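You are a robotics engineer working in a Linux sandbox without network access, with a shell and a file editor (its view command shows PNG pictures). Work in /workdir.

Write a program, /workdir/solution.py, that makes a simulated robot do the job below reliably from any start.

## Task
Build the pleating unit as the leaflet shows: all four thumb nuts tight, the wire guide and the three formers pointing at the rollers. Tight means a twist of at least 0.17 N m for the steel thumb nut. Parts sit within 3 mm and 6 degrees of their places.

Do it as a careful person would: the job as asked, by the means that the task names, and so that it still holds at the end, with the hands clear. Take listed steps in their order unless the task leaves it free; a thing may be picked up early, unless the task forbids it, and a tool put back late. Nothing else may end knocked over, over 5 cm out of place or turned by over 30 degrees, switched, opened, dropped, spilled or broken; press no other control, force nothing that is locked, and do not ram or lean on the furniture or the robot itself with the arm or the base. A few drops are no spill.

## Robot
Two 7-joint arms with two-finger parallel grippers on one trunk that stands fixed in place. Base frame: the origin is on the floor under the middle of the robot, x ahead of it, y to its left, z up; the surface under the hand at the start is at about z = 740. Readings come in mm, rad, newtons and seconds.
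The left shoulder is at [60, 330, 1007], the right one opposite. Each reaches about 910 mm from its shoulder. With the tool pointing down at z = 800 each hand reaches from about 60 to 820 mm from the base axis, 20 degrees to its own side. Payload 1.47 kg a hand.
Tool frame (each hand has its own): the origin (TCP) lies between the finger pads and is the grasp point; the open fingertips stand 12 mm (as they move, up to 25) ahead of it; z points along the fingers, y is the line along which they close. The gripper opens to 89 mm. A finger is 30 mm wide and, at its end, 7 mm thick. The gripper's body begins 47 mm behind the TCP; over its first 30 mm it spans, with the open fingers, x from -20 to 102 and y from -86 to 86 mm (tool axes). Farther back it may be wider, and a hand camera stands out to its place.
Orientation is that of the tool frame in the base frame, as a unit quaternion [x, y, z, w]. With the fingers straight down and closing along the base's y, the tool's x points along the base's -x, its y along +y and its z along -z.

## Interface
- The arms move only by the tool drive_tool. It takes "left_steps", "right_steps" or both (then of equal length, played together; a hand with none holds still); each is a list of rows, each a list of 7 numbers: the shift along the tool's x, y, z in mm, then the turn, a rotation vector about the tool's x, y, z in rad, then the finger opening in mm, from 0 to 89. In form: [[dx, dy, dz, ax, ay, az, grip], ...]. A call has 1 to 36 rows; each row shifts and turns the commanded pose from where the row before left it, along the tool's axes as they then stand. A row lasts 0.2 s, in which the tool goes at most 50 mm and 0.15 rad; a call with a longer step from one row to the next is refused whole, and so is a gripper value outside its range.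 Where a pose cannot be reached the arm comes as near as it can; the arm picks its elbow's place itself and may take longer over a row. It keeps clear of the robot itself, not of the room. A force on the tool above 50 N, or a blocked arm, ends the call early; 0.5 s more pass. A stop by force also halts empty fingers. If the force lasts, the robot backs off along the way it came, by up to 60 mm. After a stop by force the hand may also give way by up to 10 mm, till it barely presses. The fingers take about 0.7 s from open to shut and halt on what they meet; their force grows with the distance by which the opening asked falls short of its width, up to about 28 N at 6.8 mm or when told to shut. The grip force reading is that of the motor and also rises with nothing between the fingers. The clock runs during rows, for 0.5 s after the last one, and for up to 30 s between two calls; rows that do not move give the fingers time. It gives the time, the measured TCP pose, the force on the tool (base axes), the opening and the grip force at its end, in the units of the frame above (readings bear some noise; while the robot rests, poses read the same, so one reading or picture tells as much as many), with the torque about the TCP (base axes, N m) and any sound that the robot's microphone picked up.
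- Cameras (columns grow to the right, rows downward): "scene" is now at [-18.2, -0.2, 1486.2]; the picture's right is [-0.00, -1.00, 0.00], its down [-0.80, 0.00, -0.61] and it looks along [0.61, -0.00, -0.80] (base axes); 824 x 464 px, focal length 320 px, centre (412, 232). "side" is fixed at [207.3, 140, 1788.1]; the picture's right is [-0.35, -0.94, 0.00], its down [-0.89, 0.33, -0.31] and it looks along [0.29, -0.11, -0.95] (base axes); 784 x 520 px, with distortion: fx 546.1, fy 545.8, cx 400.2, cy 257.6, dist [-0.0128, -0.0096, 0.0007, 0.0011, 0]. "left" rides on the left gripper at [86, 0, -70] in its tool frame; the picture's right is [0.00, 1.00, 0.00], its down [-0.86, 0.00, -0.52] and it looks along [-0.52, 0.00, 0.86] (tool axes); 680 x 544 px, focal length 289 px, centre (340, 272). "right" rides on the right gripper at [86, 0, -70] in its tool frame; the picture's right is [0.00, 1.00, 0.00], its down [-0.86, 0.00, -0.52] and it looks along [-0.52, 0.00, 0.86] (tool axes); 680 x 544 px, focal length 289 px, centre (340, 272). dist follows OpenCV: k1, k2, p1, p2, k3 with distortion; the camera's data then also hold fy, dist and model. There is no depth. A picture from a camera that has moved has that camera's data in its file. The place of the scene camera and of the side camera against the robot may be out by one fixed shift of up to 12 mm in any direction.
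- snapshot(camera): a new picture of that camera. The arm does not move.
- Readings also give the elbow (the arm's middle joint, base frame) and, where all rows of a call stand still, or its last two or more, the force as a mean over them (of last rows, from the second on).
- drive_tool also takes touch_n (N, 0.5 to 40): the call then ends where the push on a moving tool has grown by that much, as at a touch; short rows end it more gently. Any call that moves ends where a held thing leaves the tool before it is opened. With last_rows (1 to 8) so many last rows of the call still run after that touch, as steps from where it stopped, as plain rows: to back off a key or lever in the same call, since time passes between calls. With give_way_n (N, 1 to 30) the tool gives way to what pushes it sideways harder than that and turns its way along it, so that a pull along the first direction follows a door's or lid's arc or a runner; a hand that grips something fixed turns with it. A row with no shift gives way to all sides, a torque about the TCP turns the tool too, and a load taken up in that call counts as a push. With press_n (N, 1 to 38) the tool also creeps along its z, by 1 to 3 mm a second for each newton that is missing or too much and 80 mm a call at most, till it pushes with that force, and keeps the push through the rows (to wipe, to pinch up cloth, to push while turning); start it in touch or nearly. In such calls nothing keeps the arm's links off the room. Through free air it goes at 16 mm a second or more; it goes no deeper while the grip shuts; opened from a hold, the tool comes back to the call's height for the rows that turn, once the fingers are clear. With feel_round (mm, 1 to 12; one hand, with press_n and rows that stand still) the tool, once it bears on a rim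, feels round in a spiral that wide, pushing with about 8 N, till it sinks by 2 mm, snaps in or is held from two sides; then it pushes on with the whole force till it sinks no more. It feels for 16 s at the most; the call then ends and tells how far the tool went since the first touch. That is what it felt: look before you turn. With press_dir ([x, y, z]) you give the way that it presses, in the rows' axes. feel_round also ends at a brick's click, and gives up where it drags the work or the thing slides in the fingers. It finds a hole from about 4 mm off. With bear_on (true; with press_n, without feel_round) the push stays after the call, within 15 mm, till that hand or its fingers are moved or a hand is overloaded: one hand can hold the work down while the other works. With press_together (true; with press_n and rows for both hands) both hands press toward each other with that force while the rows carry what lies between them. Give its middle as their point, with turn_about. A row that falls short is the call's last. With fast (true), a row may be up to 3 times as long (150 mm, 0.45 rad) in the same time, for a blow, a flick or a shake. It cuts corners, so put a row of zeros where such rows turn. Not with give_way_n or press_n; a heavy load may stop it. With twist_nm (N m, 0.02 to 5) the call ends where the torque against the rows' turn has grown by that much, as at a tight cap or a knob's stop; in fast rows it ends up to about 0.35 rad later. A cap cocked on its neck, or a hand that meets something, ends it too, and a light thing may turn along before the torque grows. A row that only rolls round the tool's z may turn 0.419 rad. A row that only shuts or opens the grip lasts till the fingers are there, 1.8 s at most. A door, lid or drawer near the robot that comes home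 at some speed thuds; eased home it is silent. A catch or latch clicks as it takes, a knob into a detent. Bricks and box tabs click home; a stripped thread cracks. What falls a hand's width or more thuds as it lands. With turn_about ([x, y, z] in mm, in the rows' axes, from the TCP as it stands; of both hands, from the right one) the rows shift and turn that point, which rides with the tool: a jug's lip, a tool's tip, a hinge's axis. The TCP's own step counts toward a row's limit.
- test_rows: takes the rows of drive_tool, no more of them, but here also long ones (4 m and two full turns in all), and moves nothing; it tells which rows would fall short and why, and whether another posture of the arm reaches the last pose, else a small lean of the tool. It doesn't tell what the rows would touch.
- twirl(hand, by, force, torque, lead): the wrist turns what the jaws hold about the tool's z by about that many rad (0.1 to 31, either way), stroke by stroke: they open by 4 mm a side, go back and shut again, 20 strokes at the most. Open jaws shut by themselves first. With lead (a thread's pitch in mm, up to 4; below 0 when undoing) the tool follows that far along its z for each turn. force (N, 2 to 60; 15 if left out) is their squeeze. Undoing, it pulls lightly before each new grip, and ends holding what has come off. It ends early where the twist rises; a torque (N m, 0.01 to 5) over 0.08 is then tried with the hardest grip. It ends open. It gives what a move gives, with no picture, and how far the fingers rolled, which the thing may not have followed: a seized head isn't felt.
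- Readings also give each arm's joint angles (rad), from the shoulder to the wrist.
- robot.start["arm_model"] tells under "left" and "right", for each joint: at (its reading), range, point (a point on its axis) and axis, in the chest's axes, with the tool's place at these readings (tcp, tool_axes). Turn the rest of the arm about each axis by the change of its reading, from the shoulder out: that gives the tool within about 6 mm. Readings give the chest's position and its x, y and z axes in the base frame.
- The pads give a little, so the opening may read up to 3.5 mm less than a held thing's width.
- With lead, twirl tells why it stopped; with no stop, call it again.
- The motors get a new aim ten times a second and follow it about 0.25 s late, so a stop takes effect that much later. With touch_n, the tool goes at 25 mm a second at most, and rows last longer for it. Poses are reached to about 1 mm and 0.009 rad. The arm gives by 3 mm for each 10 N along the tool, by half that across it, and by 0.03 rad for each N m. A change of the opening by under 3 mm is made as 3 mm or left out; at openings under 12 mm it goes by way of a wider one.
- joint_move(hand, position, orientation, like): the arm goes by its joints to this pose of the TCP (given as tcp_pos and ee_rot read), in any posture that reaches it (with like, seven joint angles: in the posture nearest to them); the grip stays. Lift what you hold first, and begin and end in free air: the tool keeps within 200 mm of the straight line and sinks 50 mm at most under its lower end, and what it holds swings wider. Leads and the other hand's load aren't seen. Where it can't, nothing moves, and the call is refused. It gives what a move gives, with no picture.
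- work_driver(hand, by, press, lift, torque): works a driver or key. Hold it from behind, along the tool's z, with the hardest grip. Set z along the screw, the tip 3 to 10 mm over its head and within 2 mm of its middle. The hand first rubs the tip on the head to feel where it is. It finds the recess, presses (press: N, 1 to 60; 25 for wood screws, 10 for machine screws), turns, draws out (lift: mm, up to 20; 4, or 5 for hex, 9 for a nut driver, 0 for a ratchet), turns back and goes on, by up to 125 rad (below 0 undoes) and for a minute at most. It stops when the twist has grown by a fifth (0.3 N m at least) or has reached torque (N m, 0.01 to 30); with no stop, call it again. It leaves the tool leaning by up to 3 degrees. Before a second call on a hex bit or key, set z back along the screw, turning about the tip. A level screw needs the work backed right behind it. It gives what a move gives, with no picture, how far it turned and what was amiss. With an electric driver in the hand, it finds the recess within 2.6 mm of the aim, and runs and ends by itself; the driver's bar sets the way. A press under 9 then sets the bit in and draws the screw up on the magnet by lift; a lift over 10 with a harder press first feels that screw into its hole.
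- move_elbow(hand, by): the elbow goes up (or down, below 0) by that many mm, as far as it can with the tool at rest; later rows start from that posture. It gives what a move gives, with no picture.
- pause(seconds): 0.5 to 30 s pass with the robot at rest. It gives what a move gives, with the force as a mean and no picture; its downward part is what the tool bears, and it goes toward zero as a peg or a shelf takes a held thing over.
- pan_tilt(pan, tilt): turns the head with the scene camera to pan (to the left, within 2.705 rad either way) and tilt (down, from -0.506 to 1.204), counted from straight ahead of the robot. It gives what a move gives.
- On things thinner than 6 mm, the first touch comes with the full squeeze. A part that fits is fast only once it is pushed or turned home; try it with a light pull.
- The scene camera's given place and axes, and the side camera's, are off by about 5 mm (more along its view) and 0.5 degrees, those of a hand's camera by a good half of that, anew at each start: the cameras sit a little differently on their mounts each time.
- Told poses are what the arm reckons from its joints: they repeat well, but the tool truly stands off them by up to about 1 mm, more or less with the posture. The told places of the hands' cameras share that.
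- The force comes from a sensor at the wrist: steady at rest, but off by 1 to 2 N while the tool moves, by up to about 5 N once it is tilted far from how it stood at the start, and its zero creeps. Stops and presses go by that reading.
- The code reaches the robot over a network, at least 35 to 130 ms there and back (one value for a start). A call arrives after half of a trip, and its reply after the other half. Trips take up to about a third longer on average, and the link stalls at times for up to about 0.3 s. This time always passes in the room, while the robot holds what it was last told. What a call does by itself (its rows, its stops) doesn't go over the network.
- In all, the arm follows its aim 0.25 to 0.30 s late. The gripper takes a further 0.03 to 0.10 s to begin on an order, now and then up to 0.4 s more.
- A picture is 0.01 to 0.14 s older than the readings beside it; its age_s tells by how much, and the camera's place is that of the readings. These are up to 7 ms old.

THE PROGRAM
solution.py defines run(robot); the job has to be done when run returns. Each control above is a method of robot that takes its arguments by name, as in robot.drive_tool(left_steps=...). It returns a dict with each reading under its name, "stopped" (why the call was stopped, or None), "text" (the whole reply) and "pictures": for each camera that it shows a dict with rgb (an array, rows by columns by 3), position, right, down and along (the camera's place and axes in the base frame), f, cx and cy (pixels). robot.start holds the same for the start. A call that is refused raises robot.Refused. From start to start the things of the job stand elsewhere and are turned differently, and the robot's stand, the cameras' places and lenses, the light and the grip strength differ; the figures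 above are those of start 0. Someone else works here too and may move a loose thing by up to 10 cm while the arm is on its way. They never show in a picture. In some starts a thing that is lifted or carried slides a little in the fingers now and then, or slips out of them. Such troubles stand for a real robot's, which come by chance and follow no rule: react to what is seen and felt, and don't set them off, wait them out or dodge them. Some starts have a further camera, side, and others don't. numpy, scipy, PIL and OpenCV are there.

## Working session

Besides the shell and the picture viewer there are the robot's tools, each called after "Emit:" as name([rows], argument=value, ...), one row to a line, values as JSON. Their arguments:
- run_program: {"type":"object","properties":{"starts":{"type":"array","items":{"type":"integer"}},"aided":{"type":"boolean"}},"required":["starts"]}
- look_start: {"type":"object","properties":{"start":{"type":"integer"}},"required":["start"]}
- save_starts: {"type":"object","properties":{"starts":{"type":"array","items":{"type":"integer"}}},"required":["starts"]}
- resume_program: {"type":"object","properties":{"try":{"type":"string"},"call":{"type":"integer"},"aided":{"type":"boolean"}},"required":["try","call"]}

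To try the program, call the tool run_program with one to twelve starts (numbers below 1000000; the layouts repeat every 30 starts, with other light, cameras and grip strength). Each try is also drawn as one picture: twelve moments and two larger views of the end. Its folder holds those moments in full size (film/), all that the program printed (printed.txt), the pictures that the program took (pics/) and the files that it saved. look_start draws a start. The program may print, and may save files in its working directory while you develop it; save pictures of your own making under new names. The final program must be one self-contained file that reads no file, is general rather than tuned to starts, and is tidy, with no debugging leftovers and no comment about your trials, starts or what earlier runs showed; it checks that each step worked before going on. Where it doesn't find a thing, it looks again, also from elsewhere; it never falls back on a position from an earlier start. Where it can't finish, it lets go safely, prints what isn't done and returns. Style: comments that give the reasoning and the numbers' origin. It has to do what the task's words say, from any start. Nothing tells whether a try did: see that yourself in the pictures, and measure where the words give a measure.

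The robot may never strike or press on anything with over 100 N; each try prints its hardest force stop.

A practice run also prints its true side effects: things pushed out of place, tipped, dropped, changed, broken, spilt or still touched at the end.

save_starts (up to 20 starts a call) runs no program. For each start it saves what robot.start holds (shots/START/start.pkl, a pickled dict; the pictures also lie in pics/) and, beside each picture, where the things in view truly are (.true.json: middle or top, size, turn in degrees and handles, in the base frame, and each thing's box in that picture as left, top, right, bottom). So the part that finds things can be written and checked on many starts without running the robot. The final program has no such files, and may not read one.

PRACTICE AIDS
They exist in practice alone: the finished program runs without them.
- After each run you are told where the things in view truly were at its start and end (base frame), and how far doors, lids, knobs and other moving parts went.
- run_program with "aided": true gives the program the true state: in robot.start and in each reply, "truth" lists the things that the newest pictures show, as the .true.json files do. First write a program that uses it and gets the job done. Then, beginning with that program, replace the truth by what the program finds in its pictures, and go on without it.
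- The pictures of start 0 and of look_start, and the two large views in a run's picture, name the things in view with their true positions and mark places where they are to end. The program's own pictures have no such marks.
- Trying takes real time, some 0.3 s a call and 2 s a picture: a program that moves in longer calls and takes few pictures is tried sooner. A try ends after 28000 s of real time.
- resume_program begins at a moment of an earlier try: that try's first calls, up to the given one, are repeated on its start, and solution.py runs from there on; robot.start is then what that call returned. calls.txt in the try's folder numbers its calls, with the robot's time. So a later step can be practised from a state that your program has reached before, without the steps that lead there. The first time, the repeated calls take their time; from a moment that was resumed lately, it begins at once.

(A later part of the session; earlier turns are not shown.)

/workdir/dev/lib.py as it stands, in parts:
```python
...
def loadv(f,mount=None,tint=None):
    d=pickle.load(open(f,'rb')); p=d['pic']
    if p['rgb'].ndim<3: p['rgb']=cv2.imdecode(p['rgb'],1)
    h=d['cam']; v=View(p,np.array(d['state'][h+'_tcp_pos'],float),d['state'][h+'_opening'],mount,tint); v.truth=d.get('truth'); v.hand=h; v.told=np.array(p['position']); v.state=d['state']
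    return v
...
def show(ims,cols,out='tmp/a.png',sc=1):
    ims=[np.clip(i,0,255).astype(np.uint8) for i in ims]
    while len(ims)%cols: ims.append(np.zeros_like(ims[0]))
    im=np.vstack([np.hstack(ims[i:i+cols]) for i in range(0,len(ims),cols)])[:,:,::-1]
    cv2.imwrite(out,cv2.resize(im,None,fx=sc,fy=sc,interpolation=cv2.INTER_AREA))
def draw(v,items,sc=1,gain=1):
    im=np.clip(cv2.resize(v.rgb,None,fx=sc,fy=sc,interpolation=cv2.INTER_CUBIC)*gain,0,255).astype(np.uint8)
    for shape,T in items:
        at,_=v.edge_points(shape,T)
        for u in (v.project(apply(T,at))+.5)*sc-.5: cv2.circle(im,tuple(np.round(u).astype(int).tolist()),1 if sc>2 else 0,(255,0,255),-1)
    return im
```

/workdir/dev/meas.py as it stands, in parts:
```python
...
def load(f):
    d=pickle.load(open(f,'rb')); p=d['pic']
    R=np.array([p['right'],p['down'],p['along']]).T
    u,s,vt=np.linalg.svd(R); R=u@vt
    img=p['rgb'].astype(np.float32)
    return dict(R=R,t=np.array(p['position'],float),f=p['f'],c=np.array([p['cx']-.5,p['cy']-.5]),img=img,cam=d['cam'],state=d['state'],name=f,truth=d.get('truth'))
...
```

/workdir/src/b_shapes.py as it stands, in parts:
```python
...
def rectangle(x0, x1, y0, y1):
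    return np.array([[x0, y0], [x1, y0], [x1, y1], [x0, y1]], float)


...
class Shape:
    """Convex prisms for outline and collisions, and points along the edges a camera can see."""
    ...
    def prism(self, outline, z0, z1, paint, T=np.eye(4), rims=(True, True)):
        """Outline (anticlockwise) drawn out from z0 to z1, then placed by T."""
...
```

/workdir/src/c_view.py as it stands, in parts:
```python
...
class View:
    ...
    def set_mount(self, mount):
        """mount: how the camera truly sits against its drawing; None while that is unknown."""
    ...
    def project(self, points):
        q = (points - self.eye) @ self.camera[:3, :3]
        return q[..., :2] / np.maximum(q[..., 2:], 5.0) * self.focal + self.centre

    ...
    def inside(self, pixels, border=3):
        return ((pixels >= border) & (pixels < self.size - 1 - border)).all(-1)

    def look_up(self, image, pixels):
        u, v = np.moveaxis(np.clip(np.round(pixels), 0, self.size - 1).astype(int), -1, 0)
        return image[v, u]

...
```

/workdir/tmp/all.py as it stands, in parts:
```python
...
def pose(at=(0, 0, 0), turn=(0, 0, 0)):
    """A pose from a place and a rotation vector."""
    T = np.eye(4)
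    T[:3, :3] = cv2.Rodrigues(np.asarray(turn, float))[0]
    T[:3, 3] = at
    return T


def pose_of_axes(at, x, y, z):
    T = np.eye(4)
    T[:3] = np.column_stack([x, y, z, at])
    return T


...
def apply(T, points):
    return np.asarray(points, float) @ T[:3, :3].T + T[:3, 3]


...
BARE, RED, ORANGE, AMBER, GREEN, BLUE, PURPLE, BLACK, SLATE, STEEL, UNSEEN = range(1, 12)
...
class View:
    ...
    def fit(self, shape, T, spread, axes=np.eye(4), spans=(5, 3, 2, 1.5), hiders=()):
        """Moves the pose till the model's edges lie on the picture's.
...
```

View /workdir/tmp/a.png

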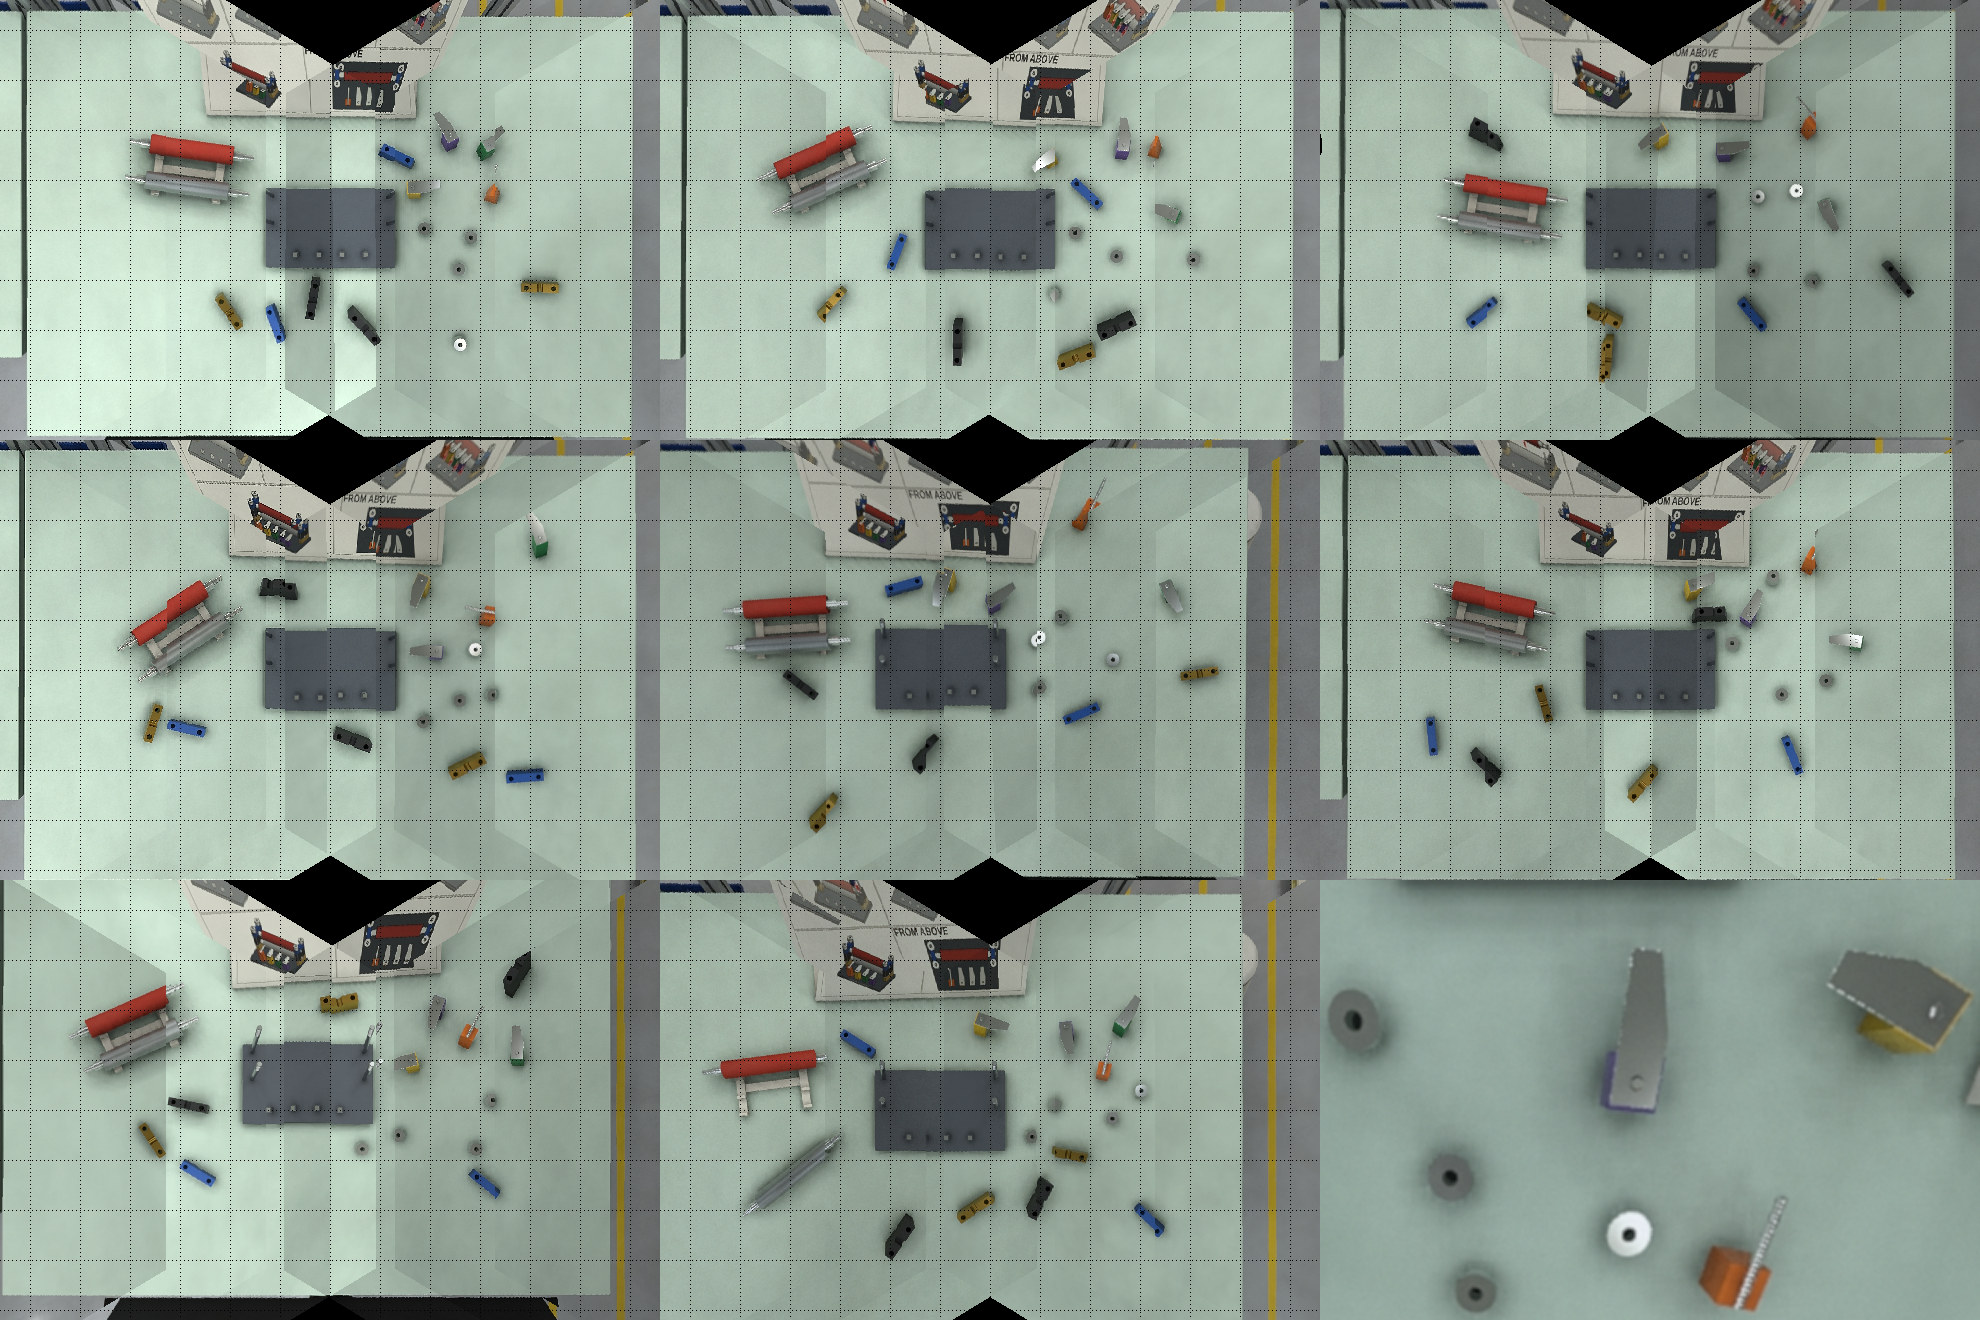

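```bash
cd /workdir; cat > tmp/t3.py <<'E'
exec(open('dev/lib.py').read())
g,m,dv=pickle.load(open('tmp/cal21.pkl','rb'))
ims=[]
def L(f):
    v=loadv(f); v.tool[:3,3]+=v.told-v.eye; v.set_mount(pose(m[v.hand][:3],m[v.hand][3:])); return v
V=[L(f'runs/005_start21/{n}.pkl') for n in('r0','r1','r4','r5','l12','l13')]+[L(f'runs/004_start21/{n}.pkl') for n in('r_40_1000','r_150_1000','r_-70_1000')]
for lean in (0.3,):
    sh=Shape(step=8).prism(rectangle(-212,212,0,300),-3,0,STEEL)
    T=pose((843,42,741))@pose(turn=lean*Y)@pose_of_axes((0,0,0),-Y,Z,-X)
    for v in V:
        T2,s=v.fit(sh,T,[8,8,1,.001,.3,.03],spans=(30,20,12,8,5,3,2)); print(T2[:3,3],np.arcsin(T2[0,1]),s); ims.append(draw(v,[(sh,T2)],1))
show(ims,3,sc=.8)
E
python tmp/t3.py
```

```text
Traceback (most recent call last):
  File "/workdir/tmp/t3.py", line 6, in <module>
    V=[L(f'runs/005_start21/{n}.pkl') for n in('r0','r1','r4','r5','l12','l13')]+[L(f'runs/004_start21/{n}.pkl') for n in('r_40_1000','r_150_1000','r_-70_1000')]
                                                                                  ~^^^^^^^^^^^^^^^^^^^^^^^^^^^^^
  File "/workdir/tmp/t3.py", line 5, in L
    v=loadv(f); v.tool[:3,3]+=v.told-v.eye; v.set_mount(pose(m[v.hand][:3],m[v.hand][3:])); return v
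  File "<string>", line 7, in loadv
KeyError: 'pic'
```

View /workdir/tmp/a.png

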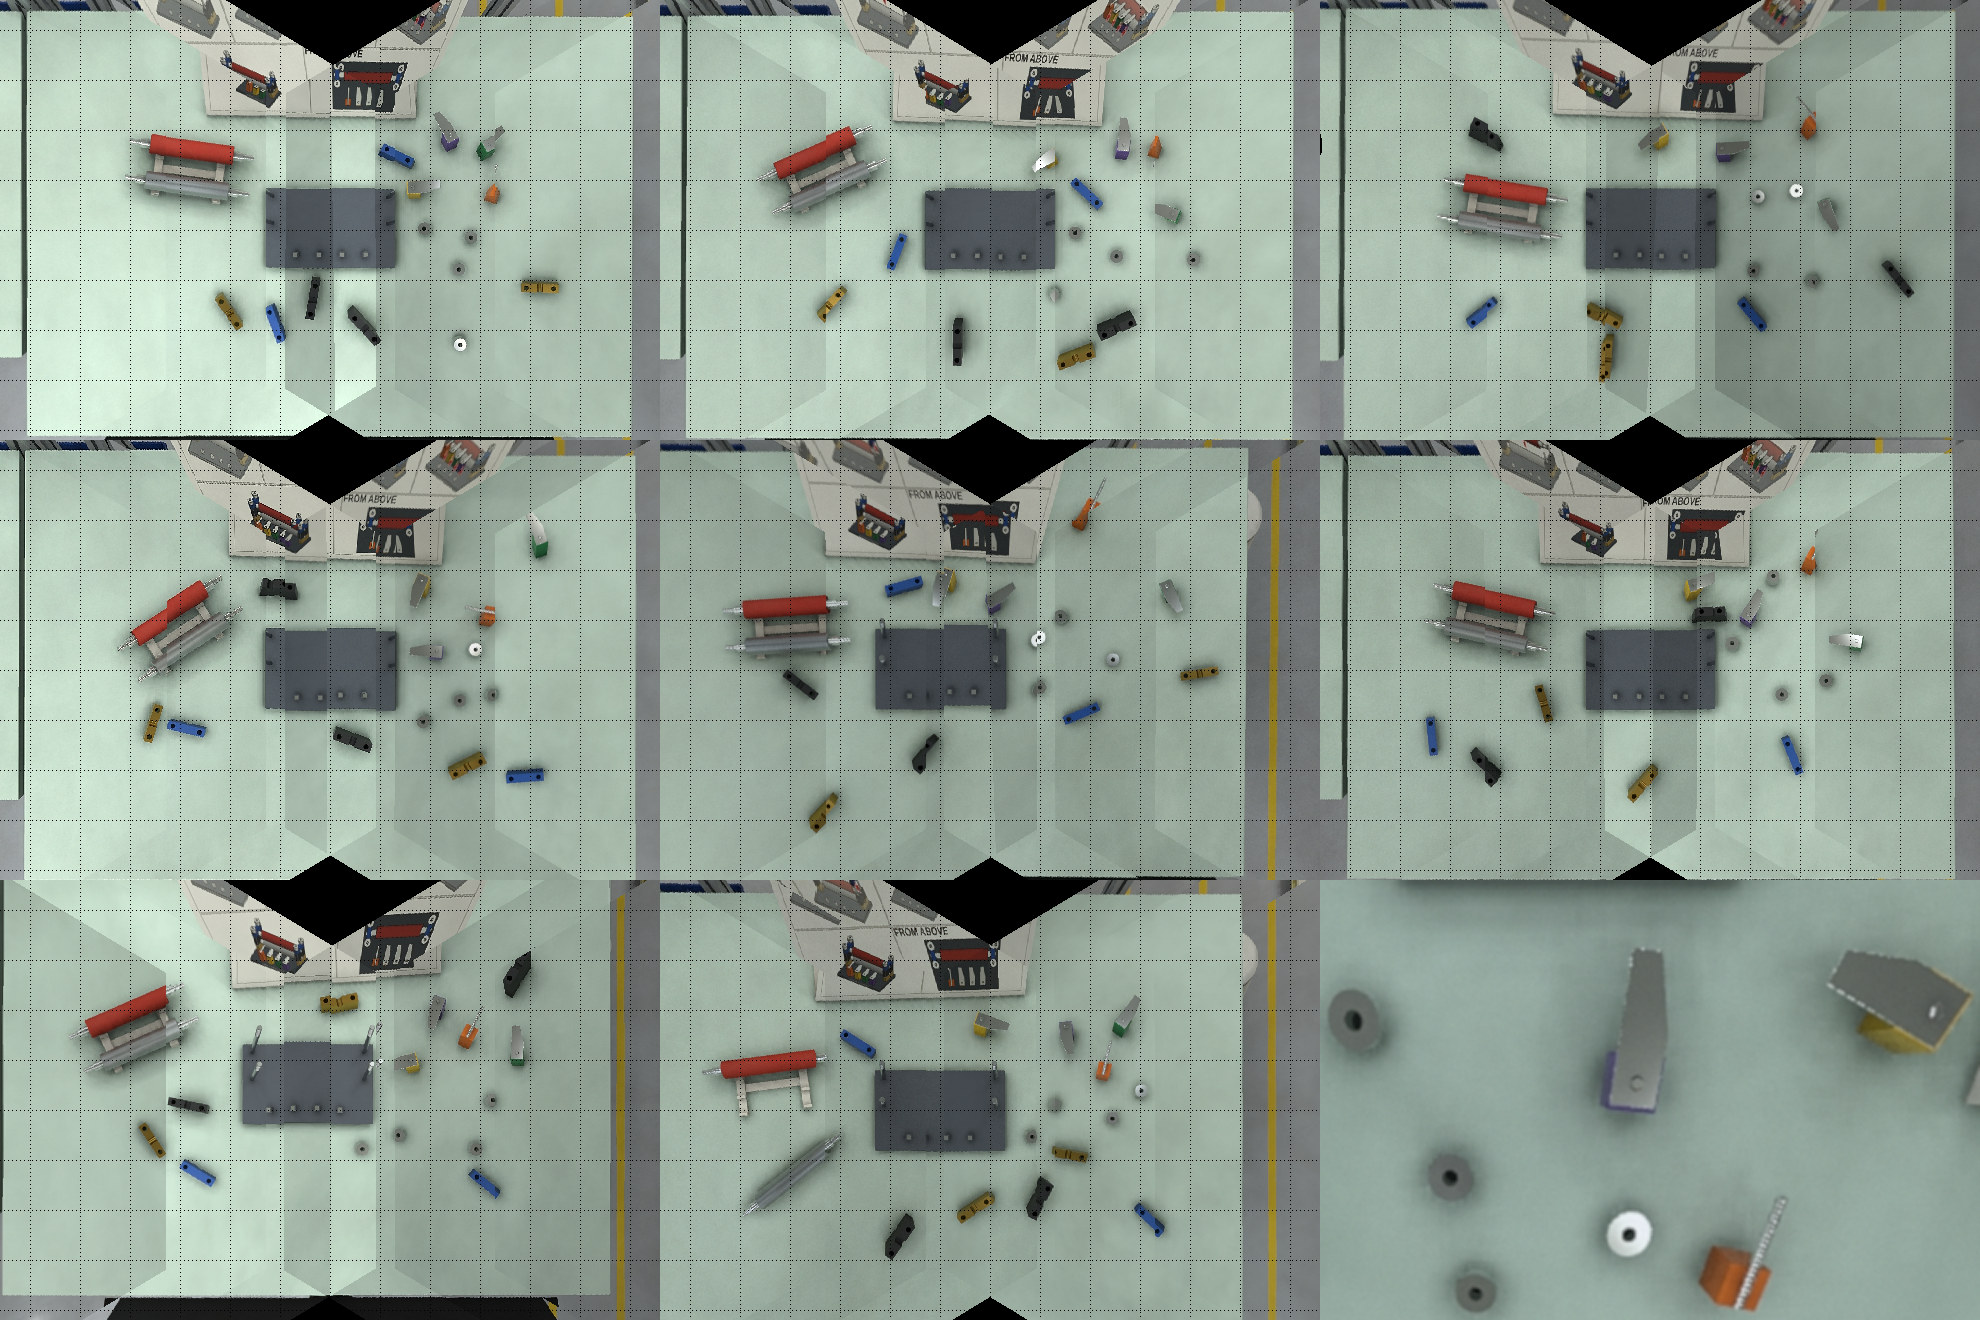

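```bash
cd /workdir; cat > tmp/t3.py <<'E'
exec(open('dev/lib.py').read())
from scipy.optimize import minimize
for s in (0,4,9,10):
    V=[loadv(f) for f in sorted(glob.glob(f'runs/007_start{s}/[lr]?.pkl'))]
    M=[cv2.GaussianBlur((v.paint!=BARE).astype(np.float32),(0,0),2) for v in V]
    def sc(p):
        x,y,a,lean,W=p; T=pose((x,y,740),a*Z/100)@pose(turn=lean/100*Y)
        t=np.linspace(-.98,.98,60); h=np.linspace(3,150,40); tot=0
        for d,sg in((-3,1),(3,-1)):
            P=np.vstack([np.c_[t*0+(-4 if d>0 else 0),t*W,t*0+(0 if d>0 else 4)],np.c_[h*0,h*0+W+d,h],np.c_[h*0,h*0-W-d,h]])
            for v,m in zip(V,M):
                uv=v.project(apply(T,P)); ok=v.inside(uv)&v.look_up(v.open,uv)
                tot+=sg*((cv2.remap(m,uv[None,:,0].astype(np.float32),uv[None,:,1].astype(np.float32),1)[0]-.5)*ok).sum()
        return -tot
    x0={0:(828,35),4:(820,-10),9:(855,-10),10:(825,140)}[s]
    r=min((minimize(sc,[*x0,a,l,210],method='Nelder-Mead',options=dict(initial_simplex=np.array([*x0,a,l,210])+np.vstack([np.zeros(5),np.eye(5)*5]))) for l in(15,30,45) for a in(-3,3)),key=lambda r:r.fun); print(s,r.x,r.fun)
E
python tmp/t3.py
```

```text
0 [826.71  38.53  -1.55  51.71 209.6 ] -155.5024871826172
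4 [819.95  -8.67  -4.6   48.89 212.49] -151.69862365722656
9 [857.57 -12.93   6.98  50.02 209.87] -140.16012573242188
10 [824.   143.27   2.9   53.16 209.82] -151.81809997558594
```

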